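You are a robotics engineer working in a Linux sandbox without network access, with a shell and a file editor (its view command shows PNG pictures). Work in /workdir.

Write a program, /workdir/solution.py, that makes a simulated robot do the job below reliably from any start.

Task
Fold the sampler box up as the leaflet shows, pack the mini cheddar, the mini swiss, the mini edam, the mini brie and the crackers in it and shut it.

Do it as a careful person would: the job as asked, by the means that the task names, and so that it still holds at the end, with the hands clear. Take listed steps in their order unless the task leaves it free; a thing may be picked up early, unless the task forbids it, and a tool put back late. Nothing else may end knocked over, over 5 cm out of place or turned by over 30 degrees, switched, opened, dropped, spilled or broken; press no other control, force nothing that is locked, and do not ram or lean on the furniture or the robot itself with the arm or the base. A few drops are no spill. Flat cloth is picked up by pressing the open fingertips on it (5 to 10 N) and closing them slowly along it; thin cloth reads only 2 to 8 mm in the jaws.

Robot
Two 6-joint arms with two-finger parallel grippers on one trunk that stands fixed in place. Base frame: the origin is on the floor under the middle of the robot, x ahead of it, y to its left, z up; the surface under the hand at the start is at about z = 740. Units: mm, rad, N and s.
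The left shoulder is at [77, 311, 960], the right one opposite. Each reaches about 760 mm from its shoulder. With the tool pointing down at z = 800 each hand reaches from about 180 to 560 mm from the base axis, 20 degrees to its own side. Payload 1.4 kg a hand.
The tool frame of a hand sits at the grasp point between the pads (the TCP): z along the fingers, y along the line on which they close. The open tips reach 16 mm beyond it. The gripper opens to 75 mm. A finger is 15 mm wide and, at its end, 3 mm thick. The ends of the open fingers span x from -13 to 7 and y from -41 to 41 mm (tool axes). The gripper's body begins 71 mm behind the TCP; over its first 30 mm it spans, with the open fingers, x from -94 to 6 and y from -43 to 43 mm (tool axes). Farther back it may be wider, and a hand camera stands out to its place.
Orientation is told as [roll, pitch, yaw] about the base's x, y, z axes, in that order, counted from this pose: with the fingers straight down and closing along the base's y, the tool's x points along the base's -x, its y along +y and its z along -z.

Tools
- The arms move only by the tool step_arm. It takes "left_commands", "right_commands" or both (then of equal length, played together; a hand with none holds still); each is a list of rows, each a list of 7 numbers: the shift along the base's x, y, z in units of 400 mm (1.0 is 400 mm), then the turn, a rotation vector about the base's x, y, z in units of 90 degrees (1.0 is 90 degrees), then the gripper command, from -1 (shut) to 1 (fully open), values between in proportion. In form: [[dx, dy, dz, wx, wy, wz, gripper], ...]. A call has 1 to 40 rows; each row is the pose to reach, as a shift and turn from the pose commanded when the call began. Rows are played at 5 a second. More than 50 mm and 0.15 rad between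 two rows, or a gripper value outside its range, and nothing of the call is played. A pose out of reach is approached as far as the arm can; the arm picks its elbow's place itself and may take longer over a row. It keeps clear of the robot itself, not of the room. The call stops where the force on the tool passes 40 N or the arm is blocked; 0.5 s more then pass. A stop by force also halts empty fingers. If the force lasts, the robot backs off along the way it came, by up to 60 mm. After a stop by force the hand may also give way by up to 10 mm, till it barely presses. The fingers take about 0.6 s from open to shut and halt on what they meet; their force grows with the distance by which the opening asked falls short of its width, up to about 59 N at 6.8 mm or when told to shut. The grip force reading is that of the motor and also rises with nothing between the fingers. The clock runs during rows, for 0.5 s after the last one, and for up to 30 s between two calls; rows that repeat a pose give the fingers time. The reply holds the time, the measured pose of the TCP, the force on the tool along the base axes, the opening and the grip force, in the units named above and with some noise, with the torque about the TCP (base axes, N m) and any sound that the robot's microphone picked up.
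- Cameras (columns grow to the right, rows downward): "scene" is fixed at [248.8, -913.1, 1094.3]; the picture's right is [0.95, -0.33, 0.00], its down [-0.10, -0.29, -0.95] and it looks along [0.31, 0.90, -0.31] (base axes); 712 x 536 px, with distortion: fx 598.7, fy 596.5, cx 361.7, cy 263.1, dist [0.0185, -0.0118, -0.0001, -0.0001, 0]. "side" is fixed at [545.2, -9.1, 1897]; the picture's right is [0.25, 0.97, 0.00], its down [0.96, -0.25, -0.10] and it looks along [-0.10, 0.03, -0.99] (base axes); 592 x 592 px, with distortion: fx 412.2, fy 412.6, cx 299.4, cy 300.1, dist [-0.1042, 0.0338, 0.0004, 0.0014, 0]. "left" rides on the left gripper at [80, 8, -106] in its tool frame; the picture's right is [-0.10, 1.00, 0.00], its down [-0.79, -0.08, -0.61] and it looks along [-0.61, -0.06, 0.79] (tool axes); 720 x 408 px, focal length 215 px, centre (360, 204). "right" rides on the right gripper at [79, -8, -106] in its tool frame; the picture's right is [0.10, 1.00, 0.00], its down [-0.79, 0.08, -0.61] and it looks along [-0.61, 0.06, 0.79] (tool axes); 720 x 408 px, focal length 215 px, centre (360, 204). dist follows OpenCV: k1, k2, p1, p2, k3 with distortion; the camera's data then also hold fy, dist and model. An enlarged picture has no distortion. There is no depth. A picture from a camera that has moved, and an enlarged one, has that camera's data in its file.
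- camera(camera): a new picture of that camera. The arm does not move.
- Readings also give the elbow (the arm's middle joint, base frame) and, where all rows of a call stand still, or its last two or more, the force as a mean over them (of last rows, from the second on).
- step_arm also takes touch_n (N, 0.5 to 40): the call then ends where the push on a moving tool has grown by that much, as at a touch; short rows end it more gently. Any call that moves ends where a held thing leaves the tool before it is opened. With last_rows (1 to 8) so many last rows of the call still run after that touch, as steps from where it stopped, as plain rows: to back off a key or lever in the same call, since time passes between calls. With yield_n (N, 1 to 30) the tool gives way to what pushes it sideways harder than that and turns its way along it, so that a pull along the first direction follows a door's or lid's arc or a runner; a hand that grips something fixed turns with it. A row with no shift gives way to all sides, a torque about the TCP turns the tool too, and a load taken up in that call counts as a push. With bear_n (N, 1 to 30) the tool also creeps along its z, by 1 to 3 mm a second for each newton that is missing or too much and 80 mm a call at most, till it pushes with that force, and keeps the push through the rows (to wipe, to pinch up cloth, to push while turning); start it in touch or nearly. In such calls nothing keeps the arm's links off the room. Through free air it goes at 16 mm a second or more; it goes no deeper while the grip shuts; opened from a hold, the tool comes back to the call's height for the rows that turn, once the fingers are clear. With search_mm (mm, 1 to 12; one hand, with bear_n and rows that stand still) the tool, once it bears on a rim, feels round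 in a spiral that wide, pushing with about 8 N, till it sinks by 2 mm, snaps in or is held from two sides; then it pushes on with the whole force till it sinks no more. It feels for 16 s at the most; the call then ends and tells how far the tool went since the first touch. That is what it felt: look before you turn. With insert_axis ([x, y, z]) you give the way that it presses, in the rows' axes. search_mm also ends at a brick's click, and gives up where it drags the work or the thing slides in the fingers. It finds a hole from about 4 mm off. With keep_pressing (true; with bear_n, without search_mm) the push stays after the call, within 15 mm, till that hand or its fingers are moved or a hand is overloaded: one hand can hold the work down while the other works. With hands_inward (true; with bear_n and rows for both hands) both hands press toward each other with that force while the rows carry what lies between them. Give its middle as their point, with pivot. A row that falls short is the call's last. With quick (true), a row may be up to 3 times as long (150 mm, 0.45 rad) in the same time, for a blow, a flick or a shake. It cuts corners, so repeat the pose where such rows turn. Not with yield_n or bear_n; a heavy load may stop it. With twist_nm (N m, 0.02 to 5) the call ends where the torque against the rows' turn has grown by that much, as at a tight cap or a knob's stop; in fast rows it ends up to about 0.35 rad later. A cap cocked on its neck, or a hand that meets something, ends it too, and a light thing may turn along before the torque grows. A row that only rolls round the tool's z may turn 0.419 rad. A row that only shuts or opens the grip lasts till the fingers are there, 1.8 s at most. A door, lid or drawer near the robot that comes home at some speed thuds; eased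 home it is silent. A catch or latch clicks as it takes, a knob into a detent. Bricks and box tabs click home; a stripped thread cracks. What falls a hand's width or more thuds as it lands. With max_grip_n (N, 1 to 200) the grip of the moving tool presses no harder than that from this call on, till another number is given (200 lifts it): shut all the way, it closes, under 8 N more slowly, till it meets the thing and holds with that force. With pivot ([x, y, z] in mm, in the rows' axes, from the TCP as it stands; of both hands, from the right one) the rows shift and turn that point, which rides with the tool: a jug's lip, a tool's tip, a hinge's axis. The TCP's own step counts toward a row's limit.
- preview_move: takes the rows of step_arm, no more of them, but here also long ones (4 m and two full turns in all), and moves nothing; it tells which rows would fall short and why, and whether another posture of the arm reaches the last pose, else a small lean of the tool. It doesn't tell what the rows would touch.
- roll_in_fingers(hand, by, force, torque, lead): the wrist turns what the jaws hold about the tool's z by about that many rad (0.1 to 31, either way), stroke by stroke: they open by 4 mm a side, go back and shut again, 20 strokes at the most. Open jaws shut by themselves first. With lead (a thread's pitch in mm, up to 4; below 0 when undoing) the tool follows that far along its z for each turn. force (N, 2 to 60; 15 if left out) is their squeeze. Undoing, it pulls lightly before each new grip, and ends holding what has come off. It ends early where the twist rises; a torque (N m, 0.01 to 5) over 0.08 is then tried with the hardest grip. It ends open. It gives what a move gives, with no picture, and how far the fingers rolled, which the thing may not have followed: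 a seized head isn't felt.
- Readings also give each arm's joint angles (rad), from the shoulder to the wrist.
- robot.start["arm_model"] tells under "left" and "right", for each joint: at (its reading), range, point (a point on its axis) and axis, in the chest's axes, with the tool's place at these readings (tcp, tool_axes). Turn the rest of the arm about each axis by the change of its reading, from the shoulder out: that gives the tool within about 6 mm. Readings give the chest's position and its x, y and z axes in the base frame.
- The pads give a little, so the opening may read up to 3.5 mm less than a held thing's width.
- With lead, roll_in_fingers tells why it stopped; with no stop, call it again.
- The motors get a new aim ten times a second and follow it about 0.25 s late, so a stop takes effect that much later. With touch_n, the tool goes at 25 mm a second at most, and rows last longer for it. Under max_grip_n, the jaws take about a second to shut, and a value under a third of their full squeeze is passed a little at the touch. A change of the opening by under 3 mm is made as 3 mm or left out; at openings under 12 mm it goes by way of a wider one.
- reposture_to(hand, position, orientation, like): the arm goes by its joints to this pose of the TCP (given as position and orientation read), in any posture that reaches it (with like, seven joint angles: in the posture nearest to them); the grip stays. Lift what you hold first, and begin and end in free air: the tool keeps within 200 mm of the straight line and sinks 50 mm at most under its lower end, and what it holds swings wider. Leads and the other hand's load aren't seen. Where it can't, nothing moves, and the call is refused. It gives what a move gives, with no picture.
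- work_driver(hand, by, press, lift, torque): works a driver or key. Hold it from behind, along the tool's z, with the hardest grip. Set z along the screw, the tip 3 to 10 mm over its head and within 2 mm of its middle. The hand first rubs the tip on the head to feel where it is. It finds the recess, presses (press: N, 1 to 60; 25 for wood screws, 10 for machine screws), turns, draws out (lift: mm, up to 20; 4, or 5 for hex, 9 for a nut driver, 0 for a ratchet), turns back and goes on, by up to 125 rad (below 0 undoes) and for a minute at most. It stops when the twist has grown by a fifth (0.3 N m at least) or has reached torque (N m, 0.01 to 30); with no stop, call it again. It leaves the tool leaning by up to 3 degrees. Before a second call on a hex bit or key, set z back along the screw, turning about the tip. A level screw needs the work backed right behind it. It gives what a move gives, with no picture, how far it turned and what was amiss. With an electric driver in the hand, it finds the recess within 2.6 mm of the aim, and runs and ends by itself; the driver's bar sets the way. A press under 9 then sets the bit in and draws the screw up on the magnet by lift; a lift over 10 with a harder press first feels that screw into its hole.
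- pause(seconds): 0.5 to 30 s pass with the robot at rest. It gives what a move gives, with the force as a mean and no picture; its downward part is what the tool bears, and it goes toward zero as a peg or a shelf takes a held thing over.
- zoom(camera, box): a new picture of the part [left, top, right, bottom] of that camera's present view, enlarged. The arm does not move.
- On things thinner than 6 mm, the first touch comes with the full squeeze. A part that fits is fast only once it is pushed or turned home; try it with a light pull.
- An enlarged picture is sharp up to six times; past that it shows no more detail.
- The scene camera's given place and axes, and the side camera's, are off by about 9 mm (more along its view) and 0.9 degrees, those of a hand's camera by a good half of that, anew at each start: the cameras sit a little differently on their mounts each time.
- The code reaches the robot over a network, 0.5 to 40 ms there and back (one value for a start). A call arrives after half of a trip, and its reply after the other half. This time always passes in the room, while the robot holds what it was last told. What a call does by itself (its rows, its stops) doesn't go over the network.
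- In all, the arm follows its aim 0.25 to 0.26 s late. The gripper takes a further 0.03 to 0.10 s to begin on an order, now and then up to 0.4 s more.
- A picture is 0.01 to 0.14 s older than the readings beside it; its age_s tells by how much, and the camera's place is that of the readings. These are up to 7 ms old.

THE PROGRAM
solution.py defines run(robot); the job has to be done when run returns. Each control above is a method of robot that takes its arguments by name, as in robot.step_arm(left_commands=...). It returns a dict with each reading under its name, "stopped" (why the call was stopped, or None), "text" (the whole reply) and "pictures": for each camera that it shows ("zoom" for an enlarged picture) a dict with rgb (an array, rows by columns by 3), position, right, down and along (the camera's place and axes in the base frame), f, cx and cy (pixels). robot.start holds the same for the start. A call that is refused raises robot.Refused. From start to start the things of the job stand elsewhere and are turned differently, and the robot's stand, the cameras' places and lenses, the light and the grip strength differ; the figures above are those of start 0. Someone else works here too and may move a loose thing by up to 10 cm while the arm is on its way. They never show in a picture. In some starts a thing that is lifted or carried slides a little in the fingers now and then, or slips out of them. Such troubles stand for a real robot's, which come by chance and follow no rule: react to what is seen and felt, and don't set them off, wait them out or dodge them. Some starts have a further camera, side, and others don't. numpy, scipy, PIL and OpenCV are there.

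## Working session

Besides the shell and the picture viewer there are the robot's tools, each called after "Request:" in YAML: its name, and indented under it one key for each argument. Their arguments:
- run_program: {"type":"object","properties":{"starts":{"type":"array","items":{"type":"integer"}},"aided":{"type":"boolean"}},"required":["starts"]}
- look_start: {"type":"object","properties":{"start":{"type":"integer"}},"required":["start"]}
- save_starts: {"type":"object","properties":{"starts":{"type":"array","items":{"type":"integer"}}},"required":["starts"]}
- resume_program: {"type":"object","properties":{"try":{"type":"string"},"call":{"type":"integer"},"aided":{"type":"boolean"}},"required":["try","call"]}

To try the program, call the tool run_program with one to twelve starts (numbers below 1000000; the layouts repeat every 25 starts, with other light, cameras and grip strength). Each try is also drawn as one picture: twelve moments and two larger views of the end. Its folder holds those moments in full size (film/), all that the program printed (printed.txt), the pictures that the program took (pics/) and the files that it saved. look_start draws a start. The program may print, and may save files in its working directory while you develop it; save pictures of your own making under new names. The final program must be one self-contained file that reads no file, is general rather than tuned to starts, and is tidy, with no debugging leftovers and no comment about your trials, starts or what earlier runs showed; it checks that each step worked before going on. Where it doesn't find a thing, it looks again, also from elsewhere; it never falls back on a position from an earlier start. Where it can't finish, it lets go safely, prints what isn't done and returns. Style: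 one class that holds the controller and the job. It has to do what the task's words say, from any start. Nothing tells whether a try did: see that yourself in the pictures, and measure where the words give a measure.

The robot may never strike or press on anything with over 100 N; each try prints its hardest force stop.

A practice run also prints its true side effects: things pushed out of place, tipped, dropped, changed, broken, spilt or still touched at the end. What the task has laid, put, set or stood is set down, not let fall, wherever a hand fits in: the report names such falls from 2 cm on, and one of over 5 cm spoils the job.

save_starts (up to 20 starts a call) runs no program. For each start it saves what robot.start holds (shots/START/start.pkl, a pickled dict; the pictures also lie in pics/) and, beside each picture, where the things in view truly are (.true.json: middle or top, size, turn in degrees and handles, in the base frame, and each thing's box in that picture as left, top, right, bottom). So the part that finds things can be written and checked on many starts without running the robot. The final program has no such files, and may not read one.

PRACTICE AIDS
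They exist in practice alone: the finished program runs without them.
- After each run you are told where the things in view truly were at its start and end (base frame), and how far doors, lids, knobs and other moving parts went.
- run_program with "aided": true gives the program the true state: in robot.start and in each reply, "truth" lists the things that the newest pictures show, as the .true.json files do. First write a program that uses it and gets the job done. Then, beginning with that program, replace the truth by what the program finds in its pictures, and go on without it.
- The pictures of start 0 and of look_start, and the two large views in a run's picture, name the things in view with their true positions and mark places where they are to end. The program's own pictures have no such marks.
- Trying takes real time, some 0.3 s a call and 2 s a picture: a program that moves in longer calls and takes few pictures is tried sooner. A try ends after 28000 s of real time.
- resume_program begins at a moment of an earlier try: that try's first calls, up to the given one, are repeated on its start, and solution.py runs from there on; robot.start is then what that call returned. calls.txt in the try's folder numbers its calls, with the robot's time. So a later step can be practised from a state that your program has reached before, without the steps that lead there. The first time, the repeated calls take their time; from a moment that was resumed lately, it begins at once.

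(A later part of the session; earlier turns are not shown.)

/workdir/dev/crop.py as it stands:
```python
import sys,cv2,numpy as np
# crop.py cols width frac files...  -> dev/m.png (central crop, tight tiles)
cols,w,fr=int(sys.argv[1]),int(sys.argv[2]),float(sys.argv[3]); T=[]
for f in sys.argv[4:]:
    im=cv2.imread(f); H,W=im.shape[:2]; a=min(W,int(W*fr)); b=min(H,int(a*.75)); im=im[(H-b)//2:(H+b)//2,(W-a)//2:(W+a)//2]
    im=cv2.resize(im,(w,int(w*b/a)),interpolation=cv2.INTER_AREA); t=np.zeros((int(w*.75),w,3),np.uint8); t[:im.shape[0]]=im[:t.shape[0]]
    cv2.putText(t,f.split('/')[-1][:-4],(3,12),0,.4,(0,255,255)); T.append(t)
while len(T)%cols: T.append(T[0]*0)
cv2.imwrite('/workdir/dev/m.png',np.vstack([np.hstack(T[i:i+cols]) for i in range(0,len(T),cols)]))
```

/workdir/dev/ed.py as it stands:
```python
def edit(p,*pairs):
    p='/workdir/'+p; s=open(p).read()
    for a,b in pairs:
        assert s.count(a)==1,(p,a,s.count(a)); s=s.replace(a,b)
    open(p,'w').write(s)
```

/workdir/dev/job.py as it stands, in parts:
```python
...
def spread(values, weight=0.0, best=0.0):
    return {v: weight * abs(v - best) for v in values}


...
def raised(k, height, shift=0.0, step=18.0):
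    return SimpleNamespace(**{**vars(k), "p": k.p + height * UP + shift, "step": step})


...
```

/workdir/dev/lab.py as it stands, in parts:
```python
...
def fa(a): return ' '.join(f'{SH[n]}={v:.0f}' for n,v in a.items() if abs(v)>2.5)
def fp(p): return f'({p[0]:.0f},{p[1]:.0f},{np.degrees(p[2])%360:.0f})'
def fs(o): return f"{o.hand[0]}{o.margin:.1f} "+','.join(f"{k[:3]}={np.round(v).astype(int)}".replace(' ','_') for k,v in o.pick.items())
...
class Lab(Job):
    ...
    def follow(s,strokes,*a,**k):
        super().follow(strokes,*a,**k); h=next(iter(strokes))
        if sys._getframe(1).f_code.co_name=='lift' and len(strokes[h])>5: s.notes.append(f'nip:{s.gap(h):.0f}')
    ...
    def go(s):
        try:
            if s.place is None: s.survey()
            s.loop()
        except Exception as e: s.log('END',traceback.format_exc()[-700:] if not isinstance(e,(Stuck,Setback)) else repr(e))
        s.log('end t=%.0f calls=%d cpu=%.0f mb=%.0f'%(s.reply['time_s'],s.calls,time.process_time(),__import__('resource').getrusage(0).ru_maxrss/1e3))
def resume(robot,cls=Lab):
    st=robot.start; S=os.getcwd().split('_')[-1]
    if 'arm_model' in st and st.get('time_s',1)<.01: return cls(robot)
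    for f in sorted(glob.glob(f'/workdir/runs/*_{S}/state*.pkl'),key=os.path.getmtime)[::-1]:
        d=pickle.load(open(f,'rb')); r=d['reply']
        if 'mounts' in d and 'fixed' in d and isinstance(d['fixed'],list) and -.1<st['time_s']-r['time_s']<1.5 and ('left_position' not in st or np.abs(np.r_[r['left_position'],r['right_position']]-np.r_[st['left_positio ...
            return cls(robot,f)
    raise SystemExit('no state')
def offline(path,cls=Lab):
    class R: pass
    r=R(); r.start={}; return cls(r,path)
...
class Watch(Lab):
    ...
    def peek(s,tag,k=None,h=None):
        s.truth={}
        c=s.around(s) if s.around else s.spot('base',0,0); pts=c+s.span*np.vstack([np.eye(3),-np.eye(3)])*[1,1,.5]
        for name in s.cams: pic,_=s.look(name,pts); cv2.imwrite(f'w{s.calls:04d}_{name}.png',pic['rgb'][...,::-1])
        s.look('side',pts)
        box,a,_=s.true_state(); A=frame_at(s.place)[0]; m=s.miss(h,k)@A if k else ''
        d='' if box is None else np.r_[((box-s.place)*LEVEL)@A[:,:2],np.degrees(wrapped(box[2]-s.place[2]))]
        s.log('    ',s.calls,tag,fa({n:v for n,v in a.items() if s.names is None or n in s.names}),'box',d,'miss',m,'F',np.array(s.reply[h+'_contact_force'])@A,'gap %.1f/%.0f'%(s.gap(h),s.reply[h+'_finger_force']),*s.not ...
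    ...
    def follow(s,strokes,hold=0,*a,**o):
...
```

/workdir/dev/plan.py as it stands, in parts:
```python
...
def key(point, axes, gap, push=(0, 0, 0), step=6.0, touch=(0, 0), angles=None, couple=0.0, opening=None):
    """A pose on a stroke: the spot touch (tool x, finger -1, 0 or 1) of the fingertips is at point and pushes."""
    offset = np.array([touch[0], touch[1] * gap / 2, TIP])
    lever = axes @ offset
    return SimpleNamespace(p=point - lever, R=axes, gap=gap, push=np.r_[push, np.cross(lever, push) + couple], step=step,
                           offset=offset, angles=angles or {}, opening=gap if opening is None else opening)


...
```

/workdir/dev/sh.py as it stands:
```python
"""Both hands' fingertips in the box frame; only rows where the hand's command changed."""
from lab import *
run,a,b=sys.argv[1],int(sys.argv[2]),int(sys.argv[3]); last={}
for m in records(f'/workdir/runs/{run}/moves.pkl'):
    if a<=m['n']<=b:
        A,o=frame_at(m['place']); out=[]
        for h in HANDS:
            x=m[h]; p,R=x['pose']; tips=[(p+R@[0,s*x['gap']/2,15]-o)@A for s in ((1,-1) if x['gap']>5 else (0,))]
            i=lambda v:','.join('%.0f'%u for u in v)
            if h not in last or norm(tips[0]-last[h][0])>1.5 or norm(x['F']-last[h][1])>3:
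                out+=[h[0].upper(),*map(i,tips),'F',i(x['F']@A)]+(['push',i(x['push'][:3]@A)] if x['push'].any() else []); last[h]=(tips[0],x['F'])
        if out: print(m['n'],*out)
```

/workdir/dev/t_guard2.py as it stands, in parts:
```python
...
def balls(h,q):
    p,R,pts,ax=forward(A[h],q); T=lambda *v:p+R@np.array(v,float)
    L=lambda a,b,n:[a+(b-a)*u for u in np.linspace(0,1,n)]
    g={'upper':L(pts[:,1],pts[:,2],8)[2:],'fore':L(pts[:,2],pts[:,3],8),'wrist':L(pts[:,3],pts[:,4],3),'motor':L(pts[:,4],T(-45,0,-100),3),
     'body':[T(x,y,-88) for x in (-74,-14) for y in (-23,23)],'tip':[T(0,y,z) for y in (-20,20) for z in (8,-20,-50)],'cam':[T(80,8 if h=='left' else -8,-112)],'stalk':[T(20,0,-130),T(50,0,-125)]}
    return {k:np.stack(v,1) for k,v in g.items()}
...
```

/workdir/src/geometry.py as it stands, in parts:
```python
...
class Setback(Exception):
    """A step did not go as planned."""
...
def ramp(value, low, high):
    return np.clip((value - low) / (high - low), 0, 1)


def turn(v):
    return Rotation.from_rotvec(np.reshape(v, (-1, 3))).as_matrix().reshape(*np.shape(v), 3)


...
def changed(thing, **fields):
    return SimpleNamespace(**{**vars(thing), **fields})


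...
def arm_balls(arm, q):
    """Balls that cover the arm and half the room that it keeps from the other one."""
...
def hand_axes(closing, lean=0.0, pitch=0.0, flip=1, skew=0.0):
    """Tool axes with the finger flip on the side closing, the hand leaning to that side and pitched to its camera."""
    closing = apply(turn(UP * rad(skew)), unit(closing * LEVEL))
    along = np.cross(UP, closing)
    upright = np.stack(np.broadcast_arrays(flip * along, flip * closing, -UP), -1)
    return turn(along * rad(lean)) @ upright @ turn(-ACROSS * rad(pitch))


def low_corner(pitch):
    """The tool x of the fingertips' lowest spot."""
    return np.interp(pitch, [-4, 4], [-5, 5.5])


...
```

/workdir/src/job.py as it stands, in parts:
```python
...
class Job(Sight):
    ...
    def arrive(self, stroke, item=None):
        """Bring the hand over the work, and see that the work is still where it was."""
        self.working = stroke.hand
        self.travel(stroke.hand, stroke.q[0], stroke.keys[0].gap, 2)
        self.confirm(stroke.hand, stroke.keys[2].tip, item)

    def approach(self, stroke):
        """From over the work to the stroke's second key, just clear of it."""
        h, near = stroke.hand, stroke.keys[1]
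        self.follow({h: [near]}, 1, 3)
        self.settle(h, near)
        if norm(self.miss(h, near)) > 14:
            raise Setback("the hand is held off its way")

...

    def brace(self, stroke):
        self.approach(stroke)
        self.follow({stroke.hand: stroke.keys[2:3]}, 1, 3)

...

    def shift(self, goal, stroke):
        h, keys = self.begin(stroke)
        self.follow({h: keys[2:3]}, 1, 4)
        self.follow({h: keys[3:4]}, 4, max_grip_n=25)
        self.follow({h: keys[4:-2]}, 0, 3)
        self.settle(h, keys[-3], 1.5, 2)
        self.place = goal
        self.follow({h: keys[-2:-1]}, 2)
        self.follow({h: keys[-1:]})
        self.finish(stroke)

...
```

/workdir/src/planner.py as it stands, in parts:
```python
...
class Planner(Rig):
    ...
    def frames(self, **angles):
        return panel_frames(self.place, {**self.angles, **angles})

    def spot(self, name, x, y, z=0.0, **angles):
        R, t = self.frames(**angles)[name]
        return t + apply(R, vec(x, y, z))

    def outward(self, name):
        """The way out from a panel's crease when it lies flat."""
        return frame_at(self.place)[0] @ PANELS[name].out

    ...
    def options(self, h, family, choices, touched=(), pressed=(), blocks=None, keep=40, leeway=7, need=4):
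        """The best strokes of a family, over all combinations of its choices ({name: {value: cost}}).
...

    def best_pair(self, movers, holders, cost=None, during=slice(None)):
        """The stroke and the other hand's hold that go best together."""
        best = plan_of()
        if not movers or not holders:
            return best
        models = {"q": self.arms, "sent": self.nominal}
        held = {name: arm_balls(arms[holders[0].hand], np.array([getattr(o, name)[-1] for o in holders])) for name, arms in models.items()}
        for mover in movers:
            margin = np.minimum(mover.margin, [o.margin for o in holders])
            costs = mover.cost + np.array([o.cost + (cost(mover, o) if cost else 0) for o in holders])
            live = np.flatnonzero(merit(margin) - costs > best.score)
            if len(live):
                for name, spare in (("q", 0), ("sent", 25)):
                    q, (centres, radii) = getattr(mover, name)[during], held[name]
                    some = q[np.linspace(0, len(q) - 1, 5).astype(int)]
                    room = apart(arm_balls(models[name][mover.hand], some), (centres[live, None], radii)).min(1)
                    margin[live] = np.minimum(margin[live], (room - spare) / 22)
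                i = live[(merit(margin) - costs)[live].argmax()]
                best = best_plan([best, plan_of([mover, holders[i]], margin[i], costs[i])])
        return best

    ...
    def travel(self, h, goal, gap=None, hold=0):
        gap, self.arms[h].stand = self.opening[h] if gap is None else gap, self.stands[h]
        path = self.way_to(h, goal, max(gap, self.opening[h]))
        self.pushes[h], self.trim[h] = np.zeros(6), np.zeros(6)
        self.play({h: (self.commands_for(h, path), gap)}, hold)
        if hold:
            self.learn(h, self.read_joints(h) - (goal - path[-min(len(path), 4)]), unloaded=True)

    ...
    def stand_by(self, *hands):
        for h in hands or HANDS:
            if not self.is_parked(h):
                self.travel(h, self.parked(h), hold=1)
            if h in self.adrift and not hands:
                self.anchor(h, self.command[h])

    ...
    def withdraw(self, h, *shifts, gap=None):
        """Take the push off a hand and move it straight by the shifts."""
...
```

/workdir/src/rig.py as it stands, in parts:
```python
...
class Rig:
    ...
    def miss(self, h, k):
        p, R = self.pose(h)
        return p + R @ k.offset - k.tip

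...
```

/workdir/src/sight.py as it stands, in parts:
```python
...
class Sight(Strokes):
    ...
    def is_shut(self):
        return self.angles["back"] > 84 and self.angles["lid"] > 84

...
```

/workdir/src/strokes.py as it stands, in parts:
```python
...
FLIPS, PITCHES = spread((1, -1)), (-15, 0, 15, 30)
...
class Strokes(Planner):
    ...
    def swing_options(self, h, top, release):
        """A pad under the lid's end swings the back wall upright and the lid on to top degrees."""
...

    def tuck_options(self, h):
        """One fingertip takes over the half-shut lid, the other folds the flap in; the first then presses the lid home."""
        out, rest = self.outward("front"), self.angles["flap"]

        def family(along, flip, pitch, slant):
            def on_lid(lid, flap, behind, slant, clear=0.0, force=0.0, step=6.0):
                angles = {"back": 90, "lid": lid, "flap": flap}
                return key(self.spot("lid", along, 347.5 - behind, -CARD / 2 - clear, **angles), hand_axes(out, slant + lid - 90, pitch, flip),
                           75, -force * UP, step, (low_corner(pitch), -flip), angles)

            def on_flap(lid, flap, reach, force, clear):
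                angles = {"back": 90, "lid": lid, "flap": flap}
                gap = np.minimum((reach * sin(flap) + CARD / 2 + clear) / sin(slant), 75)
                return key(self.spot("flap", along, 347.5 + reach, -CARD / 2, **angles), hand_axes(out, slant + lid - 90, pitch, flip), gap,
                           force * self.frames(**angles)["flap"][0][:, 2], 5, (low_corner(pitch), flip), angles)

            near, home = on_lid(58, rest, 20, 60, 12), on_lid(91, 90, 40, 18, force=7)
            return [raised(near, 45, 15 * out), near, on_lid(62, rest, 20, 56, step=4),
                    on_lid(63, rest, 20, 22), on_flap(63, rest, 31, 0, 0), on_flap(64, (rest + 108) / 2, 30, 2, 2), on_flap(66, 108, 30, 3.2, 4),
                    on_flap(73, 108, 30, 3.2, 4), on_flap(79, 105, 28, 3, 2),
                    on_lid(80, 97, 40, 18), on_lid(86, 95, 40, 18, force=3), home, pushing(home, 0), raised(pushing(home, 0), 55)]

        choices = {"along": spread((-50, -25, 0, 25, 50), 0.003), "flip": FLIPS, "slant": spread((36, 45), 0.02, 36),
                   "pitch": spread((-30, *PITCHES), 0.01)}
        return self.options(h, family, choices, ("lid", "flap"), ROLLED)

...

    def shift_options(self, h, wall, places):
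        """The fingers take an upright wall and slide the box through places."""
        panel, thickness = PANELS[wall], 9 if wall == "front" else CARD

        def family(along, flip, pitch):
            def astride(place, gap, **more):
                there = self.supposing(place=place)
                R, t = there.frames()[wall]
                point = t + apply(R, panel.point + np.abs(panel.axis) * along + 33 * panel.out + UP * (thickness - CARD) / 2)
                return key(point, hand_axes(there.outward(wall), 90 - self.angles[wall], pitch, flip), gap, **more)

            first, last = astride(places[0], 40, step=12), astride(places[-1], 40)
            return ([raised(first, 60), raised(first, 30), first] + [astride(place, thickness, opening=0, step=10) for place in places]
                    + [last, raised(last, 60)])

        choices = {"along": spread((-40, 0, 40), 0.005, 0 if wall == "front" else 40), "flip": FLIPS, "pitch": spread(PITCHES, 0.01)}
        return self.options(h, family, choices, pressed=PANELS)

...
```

```bash
cd /workdir/dev; cut -c1-190 ../runs/096_start6/log.txt; ls ../runs/096_start6/w*
```

```text
   ->
@2040 t=1602 shut the lid 3.3 r1.6 alo=62,fli=-1,ske=0,lea=55,pit=20 | l3.7 til=38,spi=315,ske=0 | l1.1 alo=-50,fli=1,sla=36,pit=0 | r2.4 til=38,spi=270,ske=0
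     2082 want back=54 lid=3 | flap=58 w+=88 w-=95 box [ 0.1 -0.1  0.9] miss [ 1.5 -0.1 -2.4] F [ 0.8  0.7 -0.5] gap 74.9/0
     2090 want back=91 lid=10 | flap=58 w+=88 lid=11 w-=95 box [ 0.1 -0.1  0.9] miss [ 1.8 -0.2  0.3] F [ 2.   2.3 -0.6] gap 74.9/1
     2096 want back=91 lid=34 | flap=58 w+=88 lid=35 w-=95 box [ 0.1 -0.1  0.9] miss [-2.  -0.4  1.1] F [ 2.5  1.9 -0.3] gap 74.9/0
     2102 want back=91 lid=58 | flap=58 w+=88 lid=59 w-=95 box [0.1 0.9 0.9] miss [-1.5 -1.6  3.5] F [-0.5  1.4  1.5] gap 74.9/0
     2106 want back=90 lid=60 | flap=58 w+=88 lid=59 w-=95 box [0.1 0.9 0.9] miss [-3.  0. -2.] F [-0.3  0.  -1. ] gap 0.0/11
     2148 want back=90 lid=63 flap=58 | back=90 flap=58 w-=95 lid=63 box [ 0.1 -0.1  0.9] miss [-0.7  0.7 -0.4] F [ 2.3 -0.1 -0.3] gap 74.9/0
     2154 want back=90 lid=63 flap=58 | flap=58 back=90 w-=95 lid=64 box [ 0.1 -1.1  0.9] miss [ 2.4 -3.6 -2.1] F [-2.2  0.7  0.7] gap 46.1/1
     2160 want back=90 lid=64 flap=83 | flap=86 back=90 w-=95 lid=63 box [ 0.1 -1.1  0.9] miss [ 1.3 -1.2  0.8] F [ 0.3 -2.9  1.6] gap 55.0/0
     2166 want back=90 lid=66 flap=108 | back=90 flap=113 w-=95 lid=64 box [ 0.1 -1.1  0.9] miss [1.3 1.6 3.6] F [-0.3 -3.3  1.5] gap 58.2/2
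     2172 want back=90 lid=73 flap=108 | back=90 flap=117 w-=95 lid=71 box [ 0.1 -1.1  0.9] miss [-1.   4.2  0. ] F [-3.2 -1.2  0.1] gap 58.2/1
     2178 want back=90 lid=79 flap=105 | back=90 flap=123 w-=95 lid=76 box [ 0.1 -1.1  0.9] miss [-1.8  8.5  1.9] F [-3.1  0.9  0. ] gap 50.9/2
     2184 want back=90 lid=80 flap=97 | back=90 flap=69 w-=95 lid=80 box [ 0.1 -2.1  0.9] miss [-1.7 -6.7 -0.3] F [ 2.8 -1.5  1. ] gap 74.9/0
     2188 want back=90 lid=86 flap=95 | back=90 flap=36 w-=95 lid=87 box [ 0.1 -2.1  0.9] miss [-1.5 -6.3 -2. ] F [-3.2  0.3  4.7] gap 74.9/0
     2192 want back=90 lid=91 flap=90 | back=91 flap=41 w-=95 lid=86 box [ 0.1 -2.1  0.9] miss [-1.4 -5.  11.4] F [-2.1 -1.6 17.2] gap 74.9/0
     2196 want back=90 lid=91 flap=90 | back=90 flap=41 w-=95 lid=86 box [ 0.1 -2.1  0.9] miss [-1.1 -5.2 11.3] F [ 0.7 -4.2 10.9] gap 74.9/0
     2200 want back=90 lid=91 flap=90 | flap=55 back=90 w-=95 lid=73 box [ 0.1 -2.1  0.9] miss [ 0.7 -3.1 -5.3] F [-0.2 -0.8 -0.5] gap 74.9/0
     2204 want back=90 lid=60 | flap=55 w-=95 back=90 lid=74 box [ 0.1 -2.1  0.9] miss [-1.1 -0.6 -3.3] F [-0.2  0.2 -1.5] gap 0.0/11
end t=1695 calls=2208 cpu=6 mb=257
../runs/096_start6/w2081_scene.png
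../runs/096_start6/w2089_scene.png
../runs/096_start6/w2095_scene.png
../runs/096_start6/w2101_scene.png
../runs/096_start6/w2105_scene.png
../runs/096_start6/w2147_scene.png
../runs/096_start6/w2153_scene.png
../runs/096_start6/w2159_scene.png
../runs/096_start6/w2165_scene.png
../runs/096_start6/w2171_scene.png
../runs/096_start6/w2177_scene.png
../runs/096_start6/w2183_scene.png
../runs/096_start6/w2187_scene.png
../runs/096_start6/w2191_scene.png
../runs/096_start6/w2195_scene.png
../runs/096_start6/w2199_scene.png
../runs/096_start6/w2203_scene.png
```

```bash
cd /workdir/dev; python sh.py 095_start6 2172 2252 | cut -c1-110; echo; python sh.py 095_start2 2470 2514; echo;  python sh.py 095_start2 2565 2665
```

```text
2172 L 93,-400,265 117,-329,273 F -1,0,2 R 144,417,274 F -1,1,1
2182 L -60,-136,66 -61,-125,86 F 2,1,1 R 143,413,270 F -1,-0,0
2185 L -58,-132,60 F -0,-1,1
2187 L -63,-117,40 F 1,-1,1
2189 L -65,-121,41 F 1,0,2
2191 L -63,-121,41 F -0,0,1
2195 L -61,-120,41 F -2,-0,-1
2197 L -57,-111,37 F -3,-1,-1
2199 L -58,-104,38 F -2,-0,-2
2201 L -58,-106,39 F -1,-1,-1 R -84,112,322 -65,149,260 F 4,-1,-0
2204 R -75,123,288 -60,163,227 F -3,-0,0
2206 R -79,103,271 -65,143,209 F -0,0,1
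2208 R -77,106,273 -63,147,211 F 0,0,1
2210 R -77,109,274 -63,149,212 F 1,-1,-1
2212 R -77,106,273 -62,146,211 F 0,-0,0
2216 R -76,45,273 -61,85,212 F 3,1,-1
2218 R -77,-5,263 -63,36,201 F 3,0,-1
2220 L -61,-111,38 F -1,-4,-1 R -94,-36,271 -82,1,208 F 3,8,6
2222 L -58,-109,35 F -2,-0,-1 R -71,-111,202 -59,-73,139 F -0,-1,-1
2224 L -59,-107,36 F -1,-0,-1 R -66,-79,186 -47,-36,127 F -3,-3,0
2226 R -66,-83,187 -48,-41,128 F 2,-0,-1
2228 L -67,-162,101 F 0,0,-1
2230 L 57,-118,169 56,-51,202 F -2,0,1
2232 L 46,-114,150 46,-48,185 F 0,-0,1
2234 L 46,-107,133 46,-41,168 F -1,-1,1
2236 L 45,-103,123 45,-37,158 F -1,-0,2
2238 L 45,-110,114 46,-44,149 F 0,0,1
2240 L 43,-119,103 43,-53,138 F 1,-0,2
2242 L 45,-117,103 45,-51,138 F 0,1,2
2244 R -56,-49,225 -40,-7,164 F -2,-2,1
2246 R 53,158,102 77,171,87 F -2,0,-1
2248 R 46,136,74 F 1,2,8
2250 R 28,118,75 F 2,1,6

2470 L 96,-402,263 119,-331,272 F -1,-1,0 R 140,415,271 F -1,0,2
2480 L 70,-143,74 F 0,-1,0 R 140,412,267 F -1,0,1
2483 L 63,-136,68 F -1,-1,1
2485 L 62,-117,38 F -0,-0,1
2487 L 64,-111,41 F -1,-1,-2
2489 L 62,-105,40 F -2,-2,-2
2491 L 61,-107,40 F -2,-2,-2 R 58,130,330 61,169,266 F 0,0,1
2494 R 58,124,287 58,167,226 F 0,0,1
2496 R 56,110,271 55,153,210 F -1,1,0
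2498 R 55,112,273 55,155,212 F -2,0,1
2500 R 58,113,271 57,156,210 F -2,1,0
2504 R 59,113,269 59,156,208 F 0,1,-2
2506 R 59,51,274 59,94,212 F 2,1,-1
2508 R 57,-0,264 56,42,202 F 2,2,0
2510 L 61,-109,39 F -0,-7,-2 R 48,-42,262 46,-1,200 F 3,7,5
2512 L 61,-107,39 F 0,1,-0 R 55,-106,236 50,-70,171 F 1,-1,1
2514 R 186,382,281 165,453,272 F -1,0,1

2565 L 139,-429,265 151,-392,268 F -2,-1,2 R 151,329,272 128,400,264 F -1,1,-0
2575 L -61,-127,86 F -1,0,0 R 156,329,272 134,400,263 F 0,-0,0
2578 L -60,-132,59 F 0,-0,1
2580 L -63,-116,42 F 2,-1,2
2582 L -64,-120,44 F 1,-1,-0
2584 L -63,-122,41 F 1,1,1
2586 L -63,-111,41 F 0,-1,1
2588 L -63,-106,39 F -0,-2,0
2590 L -64,-109,39 F -0,-1,1 R -75,85,319 -73,135,264 F 3,-1,-1
2593 R -67,94,287 -67,148,234 F -2,1,1
2595 R -68,76,263 -69,129,210 F -2,1,0
2597 R -68,79,266 -68,131,213 F -0,1,-2
2599 R -67,78,265 -67,132,212 F 1,0,-1
2605 R -66,22,266 -67,75,213 F 2,0,-1
2607 R -65,-23,247 -65,30,194 F 2,1,-1
2609 L -69,-116,35 F 1,-5,-0 R -94,-45,254 -96,8,201 F 2,8,6
2611 L -65,-119,29 F 6,-5,11 R -102,-115,272 -116,-70,215 F -1,5,11
2613 L -62,-109,33 F 0,-0,0 R -9,-100,142 0,-43,94 F 0,-2,1
2615 R -55,-92,183 -51,-38,131 F 2,1,-1
2617 L -59,-159,101 F 1,1,-1 R -49,-95,179 -45,-41,127 F 2,-0,-0
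2619 L 35,-125,175 40,-56,204 F 3,-1,-0
2621 L 21,-116,150 20,-50,185 F 0,1,0 R -50,-96,180 -46,-41,128 F 2,1,-1
2623 L 20,-108,136 20,-42,171 F 0,0,1
2625 L 21,-102,124 21,-36,160 F 0,-1,1
2627 L 20,-106,125 20,-40,160 F 1,-0,-0
2629 L 22,-104,125 22,-38,160 F 2,-1,-1
2631 L 17,-108,126 17,-42,161 F 0,2,1
2633 L 20,-105,124 20,-39,159 F -1,0,1
2635 L 20,-112,113 20,-46,149 F 1,0,1 R -51,-95,181 -47,-41,130 F 1,0,-0
2637 L 19,-120,104 19,-54,139 F -1,1,2
2639 L 21,-119,102 21,-53,138 F -0,-0,-0
2641 R -37,-63,215 -34,-9,164 F -3,-2,0
2643 R 13,151,119 21,171,106 F 0,-1,1
2645 R 30,140,64 F 1,1,1
2647 R 20,127,59 F 0,0,0
2649 R 25,120,41 F 2,3,7
2651 R 23,121,43 F 3,2,4
2657 L 21,-120,101 21,-54,136 F 0,-0,1 R 24,121,43 F 2,3,7
2659 R 20,111,42 F 3,2,5
2661 R 23,106,41 F 4,4,6
2663 L 20,-122,125 21,-48,140 F 2,-0,-0 R 23,106,41 F -1,1,3
2665 L 24,-130,146 24,-56,137 F 2,-2,-1 R 25,104,41 F -1,1,2
```

```bash
cd /workdir/dev; ls ../runs/095_start6/sb* ../runs/095_start2/sb*; python crop.py 2 800 1 ../runs/095_start6/sb2250.jpg ../runs/095_start2/sb2512.jpg
```

```text
../runs/095_start2/sb2052.jpg
../runs/095_start2/sb2201.jpg
../runs/095_start6/sb1014.jpg
../runs/095_start6/sb2250.jpg[ WARN:0@0.038] global loadsave.cpp:275 findDecoder imread_('../runs/095_start2/sb2512.jpg'): can't open/read file: check file path/integrity
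Traceback (most recent call last):
  File "/workdir/dev/crop.py", line 5, in <module>
    im=cv2.imread(f); H,W=im.shape[:2]; a=min(W,int(W*fr)); b=min(H,int(a*.75)); im=im[(H-b)//2:(H+b)//2,(W-a)//2:(W+a)//2]
                          ^^^^^^^^
AttributeError: 'NoneType' object has no attribute 'shape'
```

View /workdir/dev/m.png

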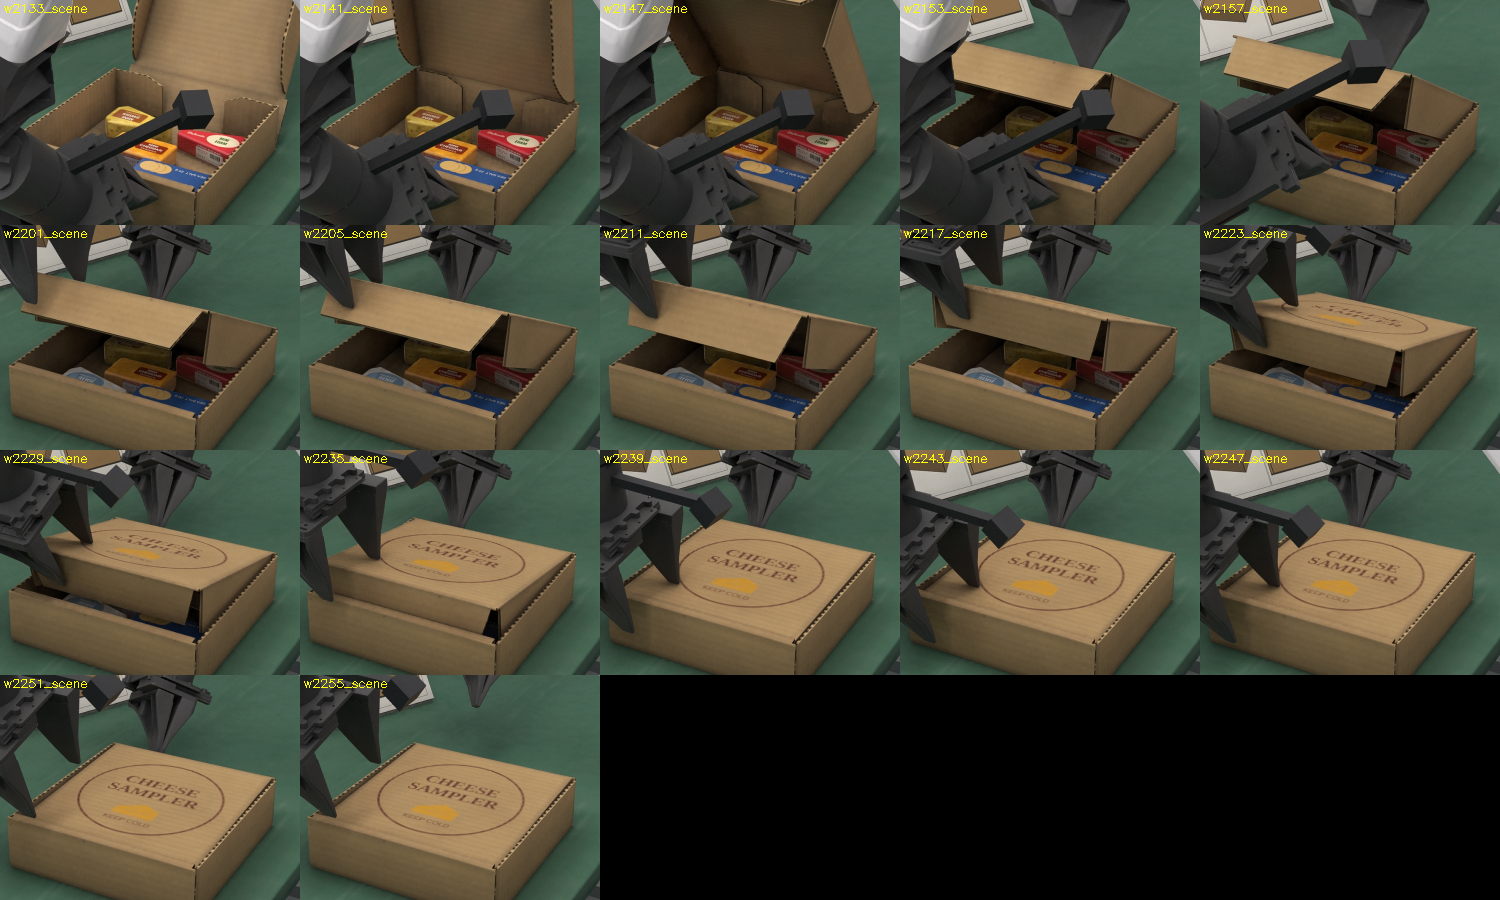

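```bash
cd /workdir; cp -r src src_095
python - <<'E'
import sys; sys.path.insert(0,'/workdir/dev')
from ed import edit
s=open('/workdir/src/strokes.py').read()
a=s.index('    def tuck_options'); b=s.index('    def shift_options')
s=s[:a]+'''    def tuck_options(self, h, start):
        """One fingertip takes over the half-shut lid; the other folds the flap in and holds it till the front wall does."""
        out, rest = self.outward("front"), self.angles["flap"]

        def family(along, flip, pitch, slant):
            def on_lid(lid, flap, behind, slant, gap=75, clear=0.0, push=0.0, step=6.0):
                angles = {"back": 90, "lid": lid, "flap": flap}
                return key(self.spot("lid", along, 347.5 - behind, -CARD / 2 - clear, **angles), hand_axes(out, slant + lid - 90, pitch, flip),
                           gap, push, step, (low_corner(pitch), -flip), angles)

            def on_flap(lid, flap, reach, force, clear):
                angles = {"back": 90, "lid": lid, "flap": flap}
                gap = np.minimum((reach * sin(flap) + CARD / 2 + clear) / sin(slant), 75)
                return key(self.spot("flap", along, 347.5 + reach, -CARD / 2, **angles), hand_axes(out, slant + lid - 90, pitch, flip), gap,
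                           force * self.frames(**angles)["flap"][0][:, 2], 5, (low_corner(pitch), flip), angles)

            near, home = on_lid(start, rest, 20, 60, clear=12), on_lid(91, 90, 40, 2)
            return [raised(near, 45, 15 * out), near, on_lid(62, rest, 20, 56, step=4),
                    on_lid(63, rest, 20, 22), on_flap(63, rest, 31, 0, 0), on_flap(64, (rest + 106) / 2, 30, 2, 2), on_flap(66, 106, 30, 3, 3),
                    on_flap(73, 106, 30, 3, 2), on_lid(81, 101, 54, 22, 55, push=-2 * (out + UP)), on_lid(86, 95, 54, 6, 59, push=-3 * UP),
                    on_lid(87, 93, 44, 3, push=-3 * UP), on_lid(91, 90, 40, 2, push=-7 * UP), home, raised(home, 55)]

        choices = {"along": spread((-50, -25, 0, 25, 50), 0.003), "flip": FLIPS, "slant": spread((36, 45), 0.02, 36),
                   "pitch": spread((-30, *PITCHES), 0.01)}
        return self.options(h, family, choices, ("lid", "flap"), ROLLED)

    def brace_options(self, h, wall, along, start=90, lid=60):
        """The shut fingers stand against the front or back wall, once they have pushed it upright."""
        out = self.outward(wall)

        def family(tilt, spin, skew):
            def pose(angle, clear=0.0, push=0.0, step=4):
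                angles = {"back": angle, "lid": lid}
                point = self.spot(wall, along, PANELS[wall].out[1] * 143, -CARD / 2 - 3, **angles) + clear * out
                return key(point, hand_axes(out, tilt, skew=skew) @ turn(UP * rad(spin)), 0, push, step, angles=angles)

            near, away = pose(start, 22 - start / 11, step=12), pose(90, 14, step=12)
            rise = [pose(angle, push=-np.array([5, 3]) @ [out, UP] * ramp(angle, start, 90), step=6) for angle in np.linspace(start, 90, 4)]
            return [raised(near, 55, 35 * out), near, *(rise if start < 90 else [pose(90)]), away, raised(away, 55, 35 * out)]

        choices = {"tilt": spread((28, 38, 48, 58), 0.01, 38), "spin": spread(range(0, 360, 45)), "skew": spread((-25, 0, 25), 0.01)}
        return self.options(h, family, choices, (wall, "lid"), (*SIDES, *EARS, "top", "inner"))

    def plan_shut(self):
        """A lid that has been bent before would come down on the back ears; then the back wall is pushed upright, not the lid."""
        rear, back, lid = "right" if self.outward("back")[1] < 0 else "left", self.angles["back"], self.angles["lid"]
        closers = self.swing_options(rear, 58, False) if lid < 20 else self.brace_options(rear, "back", 0, back, lid)
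        takeover = self.best_pair(self.tuck_options(OTHER[rear], 58 if lid < 20 else lid), closers, during=slice(3), held=-1 if lid < 20 else -3)
        if not takeover.strokes:
            return takeover
        tuck, closer = takeover.strokes
        pairs = [self.best_pair([stroke], self.brace_options(OTHER[stroke.hand], wall, stroke.pick.get("along", 0)), held=-3)
                 for stroke, wall in ((closer, "front"), (tuck, "back"))]
        return changed(min(takeover, *pairs, key=lambda pair: pair.score), strokes=[*pairs[0].strokes, *pairs[1].strokes])

'''+s[b:]
open('/workdir/src/strokes.py','w').write(s)
edit('src/planner.py',('def best_pair(self, movers, holders, cost=None, during=slice(None)):','def best_pair(self, movers, holders, cost=None, during=slice(None), held=-1):'),
 ('''        held = {name: arm_balls(arms[holders[0].hand], np.array([getattr(o, name)[-1] for o in holders])) for name, arms in models.items()}''',
  '''        balls = {name: arm_balls(arms[holders[0].hand], np.array([getattr(o, name)[held] for o in holders])) for name, arms in models.items()}'''),
 ('getattr(mover, name)[during], held[name]','getattr(mover, name)[during], balls[name]'))
s=open('/workdir/src/job.py').read()
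a=s.index('    def brace(self'); b=s.index('    def shift(self')
s=s[:a]+'''    def brace(self, stroke, last=-2):
        self.approach(stroke)
        self.follow({stroke.hand: stroke.keys[2:last]}, 1, 3)

    def shut(self, closer, front_brace, tuck, back_brace):
        rear, h, bent = closer.hand, tuck.hand, "tilt" in closer.pick
        self.arrive(front_brace)
        self.brace(front_brace)
        self.arrive(closer)
        self.approach(closer)
        self.follow({rear: closer.keys[2:-2 if bent else None]}, 0, 4, patience=1)
        self.angles.update(back=90, lid=closer.keys[-1].angles["lid"])
        self.follow({h: front_brace.keys[-2:]})
        self.travel(h, tuck.q[0], tuck.keys[0].gap, 2)
        self.brace(tuck, 3)
        if not bent:
            self.withdraw(rear, -45 * closer.keys[-1].R[:, 2])
            self.travel(rear, back_brace.q[0], 0.0, 2)
            self.brace(back_brace)
        *_, braced, away, over = (closer if bent else back_brace).keys
        for attempt in range(3):
            keys = [raised(k, -1.5 * attempt, 3 * attempt * self.outward("back"), k.step) for k in tuck.keys]
            for k in keys[3:9]:
                self.follow({h: [k], rear: [changed(braced, push=braced.push - 0.7 * k.push * [1, 1, 0, 0, 0, 0])]}, 1, 3, most=4)
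            self.trim[h] = self.trim[h] / 3
            for k in keys[9:-2]:
                self.follow({h: [k], rear: [braced]}, 1)
            if self.miss(h, tuck.keys[-3])[2] < 4:
                break
        self.follow({h: tuck.keys[-2:]})
        self.follow({rear: [away, over]})
        self.angles.update(lid=90, flap=90)
        self.stand_by()

'''+s[b:]
open('/workdir/src/job.py','w').write(s)
edit('src/sight.py',('return self.angles["back"] > 84 and self.angles["lid"] > 84','return min(self.angles["back"], self.angles["lid"], self.angles["flap"] + 12) > 84'))
E
cd dev; cat > t_h.py <<'E'
from lab import *
for f in ('095_start6/state2040','095_start6/state2172','095_start2/state2470','095_start2/state2565','095_start1/state2281'):
    c=offline(f'/workdir/runs/{f}.pkl')
    if '2172' in f: c.angles.update(back=47,lid=46,flap=72)
    if '2470' in f: c.angles.update(back=46,lid=44,flap=77)
    t=time.time(); p=c.plan_shut(); print(f,fa({n:c.angles[n] for n in ('back','lid','flap')}),fp(c.place),'%.1f'%p.score,' | '.join(fs(o) for o in p.strokes),'%.1fs'%(time.time()-t))
E
python t_h.py
```

```text
095_start6/state2040 back=30 flap=58 (402,21,180) 3.3 r1.6 alo=62,fli=-1,ske=0,lea=55,pit=20 | l3.7 til=38,spi=315,ske=0 | l1.1 alo=-50,fli=1,sla=36,pit=0 | r4.6 til=38,spi=180,ske=0 0.3s
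095_start6/state2172 back=47 lid=46 flap=72 (400,21,180) 4.4 r2.6 til=48,spi=180,ske=0 | l4.6 til=38,spi=315,ske=0 | l2.4 alo=25,fli=1,sla=36,pit=0 | r4.5 til=38,spi=180,ske=0 0.1s
095_start2/state2470 back=46 lid=44 flap=77 (400,20,180) 4.3 r2.4 til=48,spi=225,ske=0 | l4.6 til=38,spi=315,ske=0 | l2.4 alo=50,fli=1,sla=36,pit=0 | r3.0 til=38,spi=180,ske=0 0.1s
095_start2/state2565 back=49 lid=49 flap=73 (419,-20,180) 4.4 r2.5 til=38,spi=270,ske=0 | l4.6 til=38,spi=315,ske=0 | l2.7 alo=0,fli=1,sla=36,pit=15 | r4.6 til=38,spi=180,ske=0 0.1s
095_start1/state2281 back=27 flap=56 (405,20,170) 3.5 r1.3 alo=-62,fli=-1,ske=0,lea=45,pit=0 | l2.7 til=38,spi=315,ske=0 | l2.3 alo=50,fli=1,sla=36,pit=15 | r2.5 til=38,spi=135,ske=0 0.2s/workdir/src/geometry.py:66: RuntimeWarning: invalid value encountered in scalar divide
  return np.clip((value - low) / (high - low), 0, 1)
```

```bash
cd /workdir; python - <<'E'
import sys; sys.path.insert(0,'/workdir/dev')
from ed import edit
edit('src/strokes.py',('''            rise = [pose(angle, push=-np.array([5, 3]) @ [out, UP] * ramp(angle, start, 90), step=6) for angle in np.linspace(start, 90, 4)]
            return [raised(near, 55, 35 * out), near, *(rise if start < 90 else [pose(90)]), away, raised(away, 55, 35 * out)]''',
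'''            rise = [pose(start + u * (90 - start), push=-u * (start < 90) * (5 * out + 3 * UP)) for u in np.linspace(0, 1, 4)]
            return [raised(near, 55, 35 * out), near, *rise, away, raised(away, 55, 35 * out)]'''))
edit('src/job.py',('braced.push - 0.7 * k.push * [1, 1, 0, 0, 0, 0]','braced.push - k.push * [1, 1, 0, 0, 0, 0]'))
E
cat > solution.py <<'E'
import sys; sys.path.insert(0,'/workdir/dev')
from lab import *
def run(robot):
    c=resume(robot,Watch); c.watch=('shut',); c.chunk=30; c.cams=(); c.names=('back','lid','flap'); c.span=150
    c.around=lambda s: s.spot('base',0,-20,60)
    n=c.calls; c.stop_after=lambda s: s.calls>n+200
    c.go()
E
```

```text
(no output)
```

Request:
resume_program:
  try: "095_start6"
  call: 2040
  aided: true

```text
start 6: the program ran to its end; ended at 1695 s after 155 calls; force stops 0; side effects: none; picture: runs/097_start6/film.png
truly, at the start (base frame, mm): sampler box middle [442.0, 147.0, 741.0], turned 154.0 degrees; mini cheddar middle [364.0, 462.0, 751.0], turned 111.0 degrees; sampler box inside top [441.0, 145.0, 743.0], turned 154.0 degrees; mini swiss middle [462.0, -409.0, 751.0], turned -56.0 degrees; mini edam middle [636.0, 353.0, 751.0], turned -84.0 degrees; mini brie middle [582.0, 525.0, 751.0], turned 88.0 degrees; crackers middle [637.0, -453.0, 751.0], turned -138.0 degrees; sampler box right front ear middle [386.0, 315.0, 741.0], turned to -0.0 degrees (shut 90.0, open 0.0); sampler box right side middle [331.0, 200.0, 741.0], turned to 0.0 degrees (shut 90.0, open 0.0); sampler box right lid wing middle [230.0, -34.0, 741.0], turned to 0.0 degrees (shut 90.0, open 0.0); sampler box lid middle [334.0, -80.0, 741.0], turned to 0.0 degrees (shut 90.0, open 0.0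); sampler box right back ear middle [276.0, 85.0, 741.0], turned to 0.0 degrees (shut 90.0, open 0.0); sampler box front wall middle [498.0, 262.0, 741.0], turned to -0.0 degrees (shut 90.0, open 0.0); sampler box back wall middle [387.0, 31.0, 741.0], turned to -0.0 degrees (shut 90.0, open 0.0); sampler box wall top middle [511.0, 289.0, 741.0], turned to -0.0 degrees (shut 90.0, open 0.0); sampler box inner wall middle [523.0, 316.0, 741.0], turned to -0.0 degrees (shut 90.0, open 0.0)
truly, at the end (base frame, mm): sampler box middle [405.0, 23.0, 741.0], turned -179.0 degrees; mini cheddar middle [413.0, 21.0, 754.0], turned -179.0 degrees; sampler box inside top [405.0, 21.0, 743.0], turned -179.0 degrees; mini swiss middle [445.0, 69.0, 754.0], turned 1.0 degrees; mini edam middle [446.0, -26.0, 754.0], turned 1.0 degrees; mini brie middle [364.0, 68.0, 754.0], turned -180.0 degrees; crackers middle [360.0, -32.0, 754.0], turned -178.0 degrees; sampler box wall top middle [404.0, 121.0, 795.0], turned to 80.6 degrees (shut 90.0, open 0.0); sampler box right front ear middle [336.0, 120.0, 768.0], turned to 89.6 degrees (shut 90.0, open 0.0); sampler box front wall middle [404.0, 124.0, 768.0], turned to 89.5 degrees (shut 90.0, open 0.0); sampler box inner wall middle [404.0, 117.0, 770.0], turned to 98.5 degrees (shut 90.0, open 0.0); sampler box lid flap middle [404.0, 113.0, 766.0], turned to 86.0 degrees (shut 90.0, open 0.0); sampler box right back ear middle [340.0, -77.0, 768.0], turned to 90.2 degrees (shut 90.0, open 0.0); sampler box back wall middle [407.0, -80.0, 768.0], turned to 88.1 degrees (shut 90.0, open 0.0); sampler box right side middle [309.0, 21.0, 768.0], turned to 89.6 degrees (shut 90.0, open 0.0); sampler box right lid wing middle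 [313.0, 17.0, 770.0], turned to 88.1 degrees (shut 90.0, open 0.0)
truly, parts that move: sampler box right front ear turns from 90 (shut) to 0 (open) degrees: -0 at the start, -0 to 89.6 on the way, 89.6 at the end; sampler box right side turns from 90 (shut) to 0 (open) degrees: 0 at the start, 0 to 89.6 on the way, 89.6 at the end; sampler box right lid wing turns from 90 (shut) to 0 (open) degrees: 0 at the start, 0 to 88.1 on the way, 88.1 at the end; sampler box lid turns from 90 (shut) to 0 (open) degrees: 0 at the start, -1.5 to 93.9 on the way, 93.9 at the end; sampler box right back ear turns from 90 (shut) to 0 (open) degrees: 0 at the start, 0 to 90.6 on the way, 90.2 at the end; sampler box front wall turns from 90 (shut) to 0 (open) degrees: -0 at the start, -0 to 89.6 on the way, 89.5 at the end; sampler box back wall turns from 90 (shut) to 0 (open) degrees: -0 at the start, -0 to 90.5 on the way, 88.1 at the end; sampler box wall top turns from 90 (shut) to 0 (open) degrees: -0 at the start, -0 to 80.6 on the way, 80.6 at the end
```

```bash
cd /workdir/dev; cut -c1-190 ../runs/097_start6/log.txt
```

```text
   ->
@2040 t=1602 shut the lid 3.3 r1.6 alo=62,fli=-1,ske=0,lea=55,pit=20 | l3.7 til=38,spi=315,ske=0 | l1.1 alo=-50,fli=1,sla=36,pit=0 | r4.6 til=38,spi=180,ske=0
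     2097 want back=91 lid=58 | flap=58 lid=59 box [ 0.1 -0.1  1. ] miss [-1.5 -1.9  2.4] F [-0.2  1.2  1.6] gap 74.9/0
     2100 want back=90 lid=60 | flap=58 lid=59 box [ 0.1 -0.1  1. ] miss [-4.2  0.9  0.6] F [-0.2  1.3 -1.7] gap 0.0/12
     2149 want back=90 lid=63 flap=58 | flap=58 back=90 lid=63 box [ 0.1 -0.1  1. ] miss [-0.5  1.1 -0.9] F [ 3.7 -2.  -1.5] gap 74.9/0
     2154 want back=90 lid=63 flap=58 | flap=58 back=90 lid=64 box [ 0.1 -0.1  1. ] miss [ 2.6 -2.8 -2.1] F [-2.7  2.4 -0.5] gap 47.0/0
     2159 want back=90 lid=64 flap=82 | flap=77 back=87 lid=68 box [ 0.1 -0.1  1. ] miss [ 1.4 -2.  -1.3] F [-0.4 -2.2  2.9] gap 55.7/0
     2162 want back=90 lid=66 flap=106 | flap=103 back=86 lid=68 box [ 0.1 -0.1  1. ] miss [1.3 1.4 4.8] F [ 1.2 -3.1  1.3] gap 55.7/2
     2167 want back=90 lid=73 flap=106 | flap=104 back=86 lid=76 box [ 0.1 -0.1  1. ] miss [ 1.3  1.3 -0.6] F [-2.8 -1.3  1.3] gap 55.7/0
     2172 want back=90 lid=81 flap=101 | back=87 flap=91 lid=85 box [-0.9 -0.1  1. ] miss [-0.1 -1.7 -2.1] F [ 4.2 -3.8  2.2] gap 55.4/1
     2175 want back=90 lid=86 flap=95 | back=88 flap=88 lid=91 box [-0.9 -0.1  1. ] miss [-1.4 -0.3 -5.6] F [ 3.5 -1.5  2.3] gap 59.5/0
     2178 want back=90 lid=87 flap=93 | back=89 flap=87 lid=93 box [ 0.1 -1.1  1. ] miss [  0.8   0.3 -11.1] F [-2.8  2.8  0.6] gap 74.6/0
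     2181 want back=90 lid=91 flap=90 | back=89 flap=87 lid=93 box [ 0.1 -1.1  1. ] miss [ 0.7  3.5 -1.9] F [-2.7  2.2  6.4] gap 74.6/0
     2184 want back=90 lid=91 flap=90 | back=88 flap=86 lid=94 box [ 0.1 -1.1  1. ] miss [-3.8  2.6 -2. ] F [-1.5  0.  -1.6] gap 74.6/0
     2187 want back=90 lid=60 | flap=86 back=88 lid=94 box [ 0.1 -1.1  1. ] miss [-0.4  1.1 -5.8] F [-0.  -0.3 -1.5] gap 0.0/11
   -> back=89 lid=89 flap=96 be+=80 w+=80 be-=80 w-=68 TRUE flap=86 TRUE be+=90 TRUE w+=88
end t=1695 calls=2195 cpu=7 mb=261
```

```bash
cd /workdir; cat > solution.py <<'E'
import sys; sys.path.insert(0,'/workdir/dev')
from lab import *
class Sab(Watch):
    spoil=2
    def follow(s,strokes,hold=0,*a,**o):
        if sys._getframe(1).f_code.co_name!='shut': return Lab.follow(s,strokes,hold,*a,**o)
        h=next(iter(strokes)); k=strokes[h][-1]; lid=k.angles.get('lid',0)
        if s.spoil and 'flap' in k.angles and lid in(81,86):
            strokes={**strokes,h:[changed(raised(k,(lid-74)*2.4,10*s.outward('front')),opening=75)]}
            s.spoil-=lid==86
        Lab.follow(s,strokes,hold,*a,**o)
        if lid in (66,81,91) or 'flap' not in k.angles: s.peek('want '+fa({n:float(np.squeeze(v)) for n,v in k.angles.items()})+' |',k,h)
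        if s.spoil==0 and lid==91 and not s.popped:
            s.popped=True; s.spoil=1; raise Setback('test')
def run(robot):
    c=resume(robot,Sab); c.popped=False; c.cams=(); c.names=('back','lid','flap'); c.span=150
    c.around=lambda s: s.spot('base',0,-20,60)
    n=c.calls; c.stop_after=lambda s: s.calls>n+500
    c.go()
E
```

```text
(no output)
```

Request:
resume_program:
  try: "095_start6"
  call: 2040
  aided: true

```text
start 6: the program ran to its end; ended at 1937 s after 512 calls; force stops 0; side effects: none; picture: runs/098_start6/film.png
truly, at the start (base frame, mm): sampler box middle [442.0, 147.0, 741.0], turned 154.0 degrees; mini cheddar middle [364.0, 462.0, 751.0], turned 111.0 degrees; sampler box inside top [441.0, 145.0, 743.0], turned 154.0 degrees; mini swiss middle [462.0, -409.0, 751.0], turned -56.0 degrees; mini edam middle [636.0, 353.0, 751.0], turned -84.0 degrees; mini brie middle [582.0, 525.0, 751.0], turned 88.0 degrees; crackers middle [637.0, -453.0, 751.0], turned -138.0 degrees; sampler box right front ear middle [386.0, 315.0, 741.0], turned to -0.0 degrees (shut 90.0, open 0.0); sampler box right side middle [331.0, 200.0, 741.0], turned to 0.0 degrees (shut 90.0, open 0.0); sampler box right lid wing middle [230.0, -34.0, 741.0], turned to 0.0 degrees (shut 90.0, open 0.0); sampler box lid middle [334.0, -80.0, 741.0], turned to 0.0 degrees (shut 90.0, open 0.0); sampler box right back ear middle [276.0, 85.0, 741.0], turned to 0.0 degrees (shut 90.0, open 0.0); sampler box front wall middle [498.0, 262.0, 741.0], turned to -0.0 degrees (shut 90.0, open 0.0); sampler box back wall middle [387.0, 31.0, 741.0], turned to -0.0 degrees (shut 90.0, open 0.0); sampler box wall top middle [511.0, 289.0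, 741.0], turned to -0.0 degrees (shut 90.0, open 0.0); sampler box inner wall middle [523.0, 316.0, 741.0], turned to -0.0 degrees (shut 90.0, open 0.0)
truly, at the end (base frame, mm): sampler box middle [403.0, 76.0, 741.0], turned 179.0 degrees; mini cheddar middle [411.0, 69.0, 754.0], turned 180.0 degrees; sampler box inside top [403.0, 75.0, 743.0], turned 179.0 degrees; mini swiss middle [446.0, 121.0, 754.0], turned -1.0 degrees; mini edam middle [444.0, 22.0, 754.0], turned -1.0 degrees; mini brie middle [361.0, 119.0, 754.0], turned -180.0 degrees; crackers middle [356.0, 18.0, 754.0], turned -179.0 degrees; sampler box lid flap middle [404.0, 143.0, 920.0], turned to -2.6 degrees (shut 90.0, open 0.0); sampler box wall top middle [405.0, 175.0, 795.0], turned to 84.8 degrees (shut 90.0, open 0.0); sampler box front wall middle [405.0, 178.0, 768.0], turned to 89.5 degrees (shut 90.0, open 0.0); sampler box inner wall middle [405.0, 171.0, 769.0], turned to 94.4 degrees (shut 90.0, open 0.0); sampler box right lid wing middle [310.0, 63.0, 835.0], turned to 87.9 degrees (shut 90.0, open 0.0); sampler box lid middle [403.0, 47.0, 850.0], turned to 61.5 degrees (shut 90.0, open 0.0); sampler box right side middle [306.0, 78.0, 768.0], turned to 89.2 degrees (shut 90.0, open 0.0); sampler box left lid wing middle [494.0, 61.0, 835.0], turned to 93.0 degrees (shut 90.0, open 0.0)
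truly, parts that move: sampler box right front ear turns from 90 (shut) to 0 (open) degrees: -0 at the start, -0 to 89.6 on the way, 89.6 at the end; sampler box right side turns from 90 (shut) to 0 (open) degrees: 0 at the start, 0 to 89.2 on the way, 89.2 at the end; sampler box right lid wing turns from 90 (shut) to 0 (open) degrees: 0 at the start, 0 to 87.9 on the way, 87.9 at the end; sampler box lid turns from 90 (shut) to 0 (open) degrees: 0 at the start, -1.5 to 91.2 on the way, 61.5 at the end; sampler box right back ear turns from 90 (shut) to 0 (open) degrees: 0 at the start, 0 to 90.3 on the way, 89.1 at the end; sampler box front wall turns from 90 (shut) to 0 (open) degrees: -0 at the start, -0 to 89.8 on the way, 89.5 at the end; sampler box back wall turns from 90 (shut) to 0 (open) degrees: -0 at the start, -0 to 90.5 on the way, 82.9 at the end; sampler box wall top turns from 90 (shut) to 0 (open) degrees: -0 at the start, -0 to 84.8 on the way, 84.8 at the end
```

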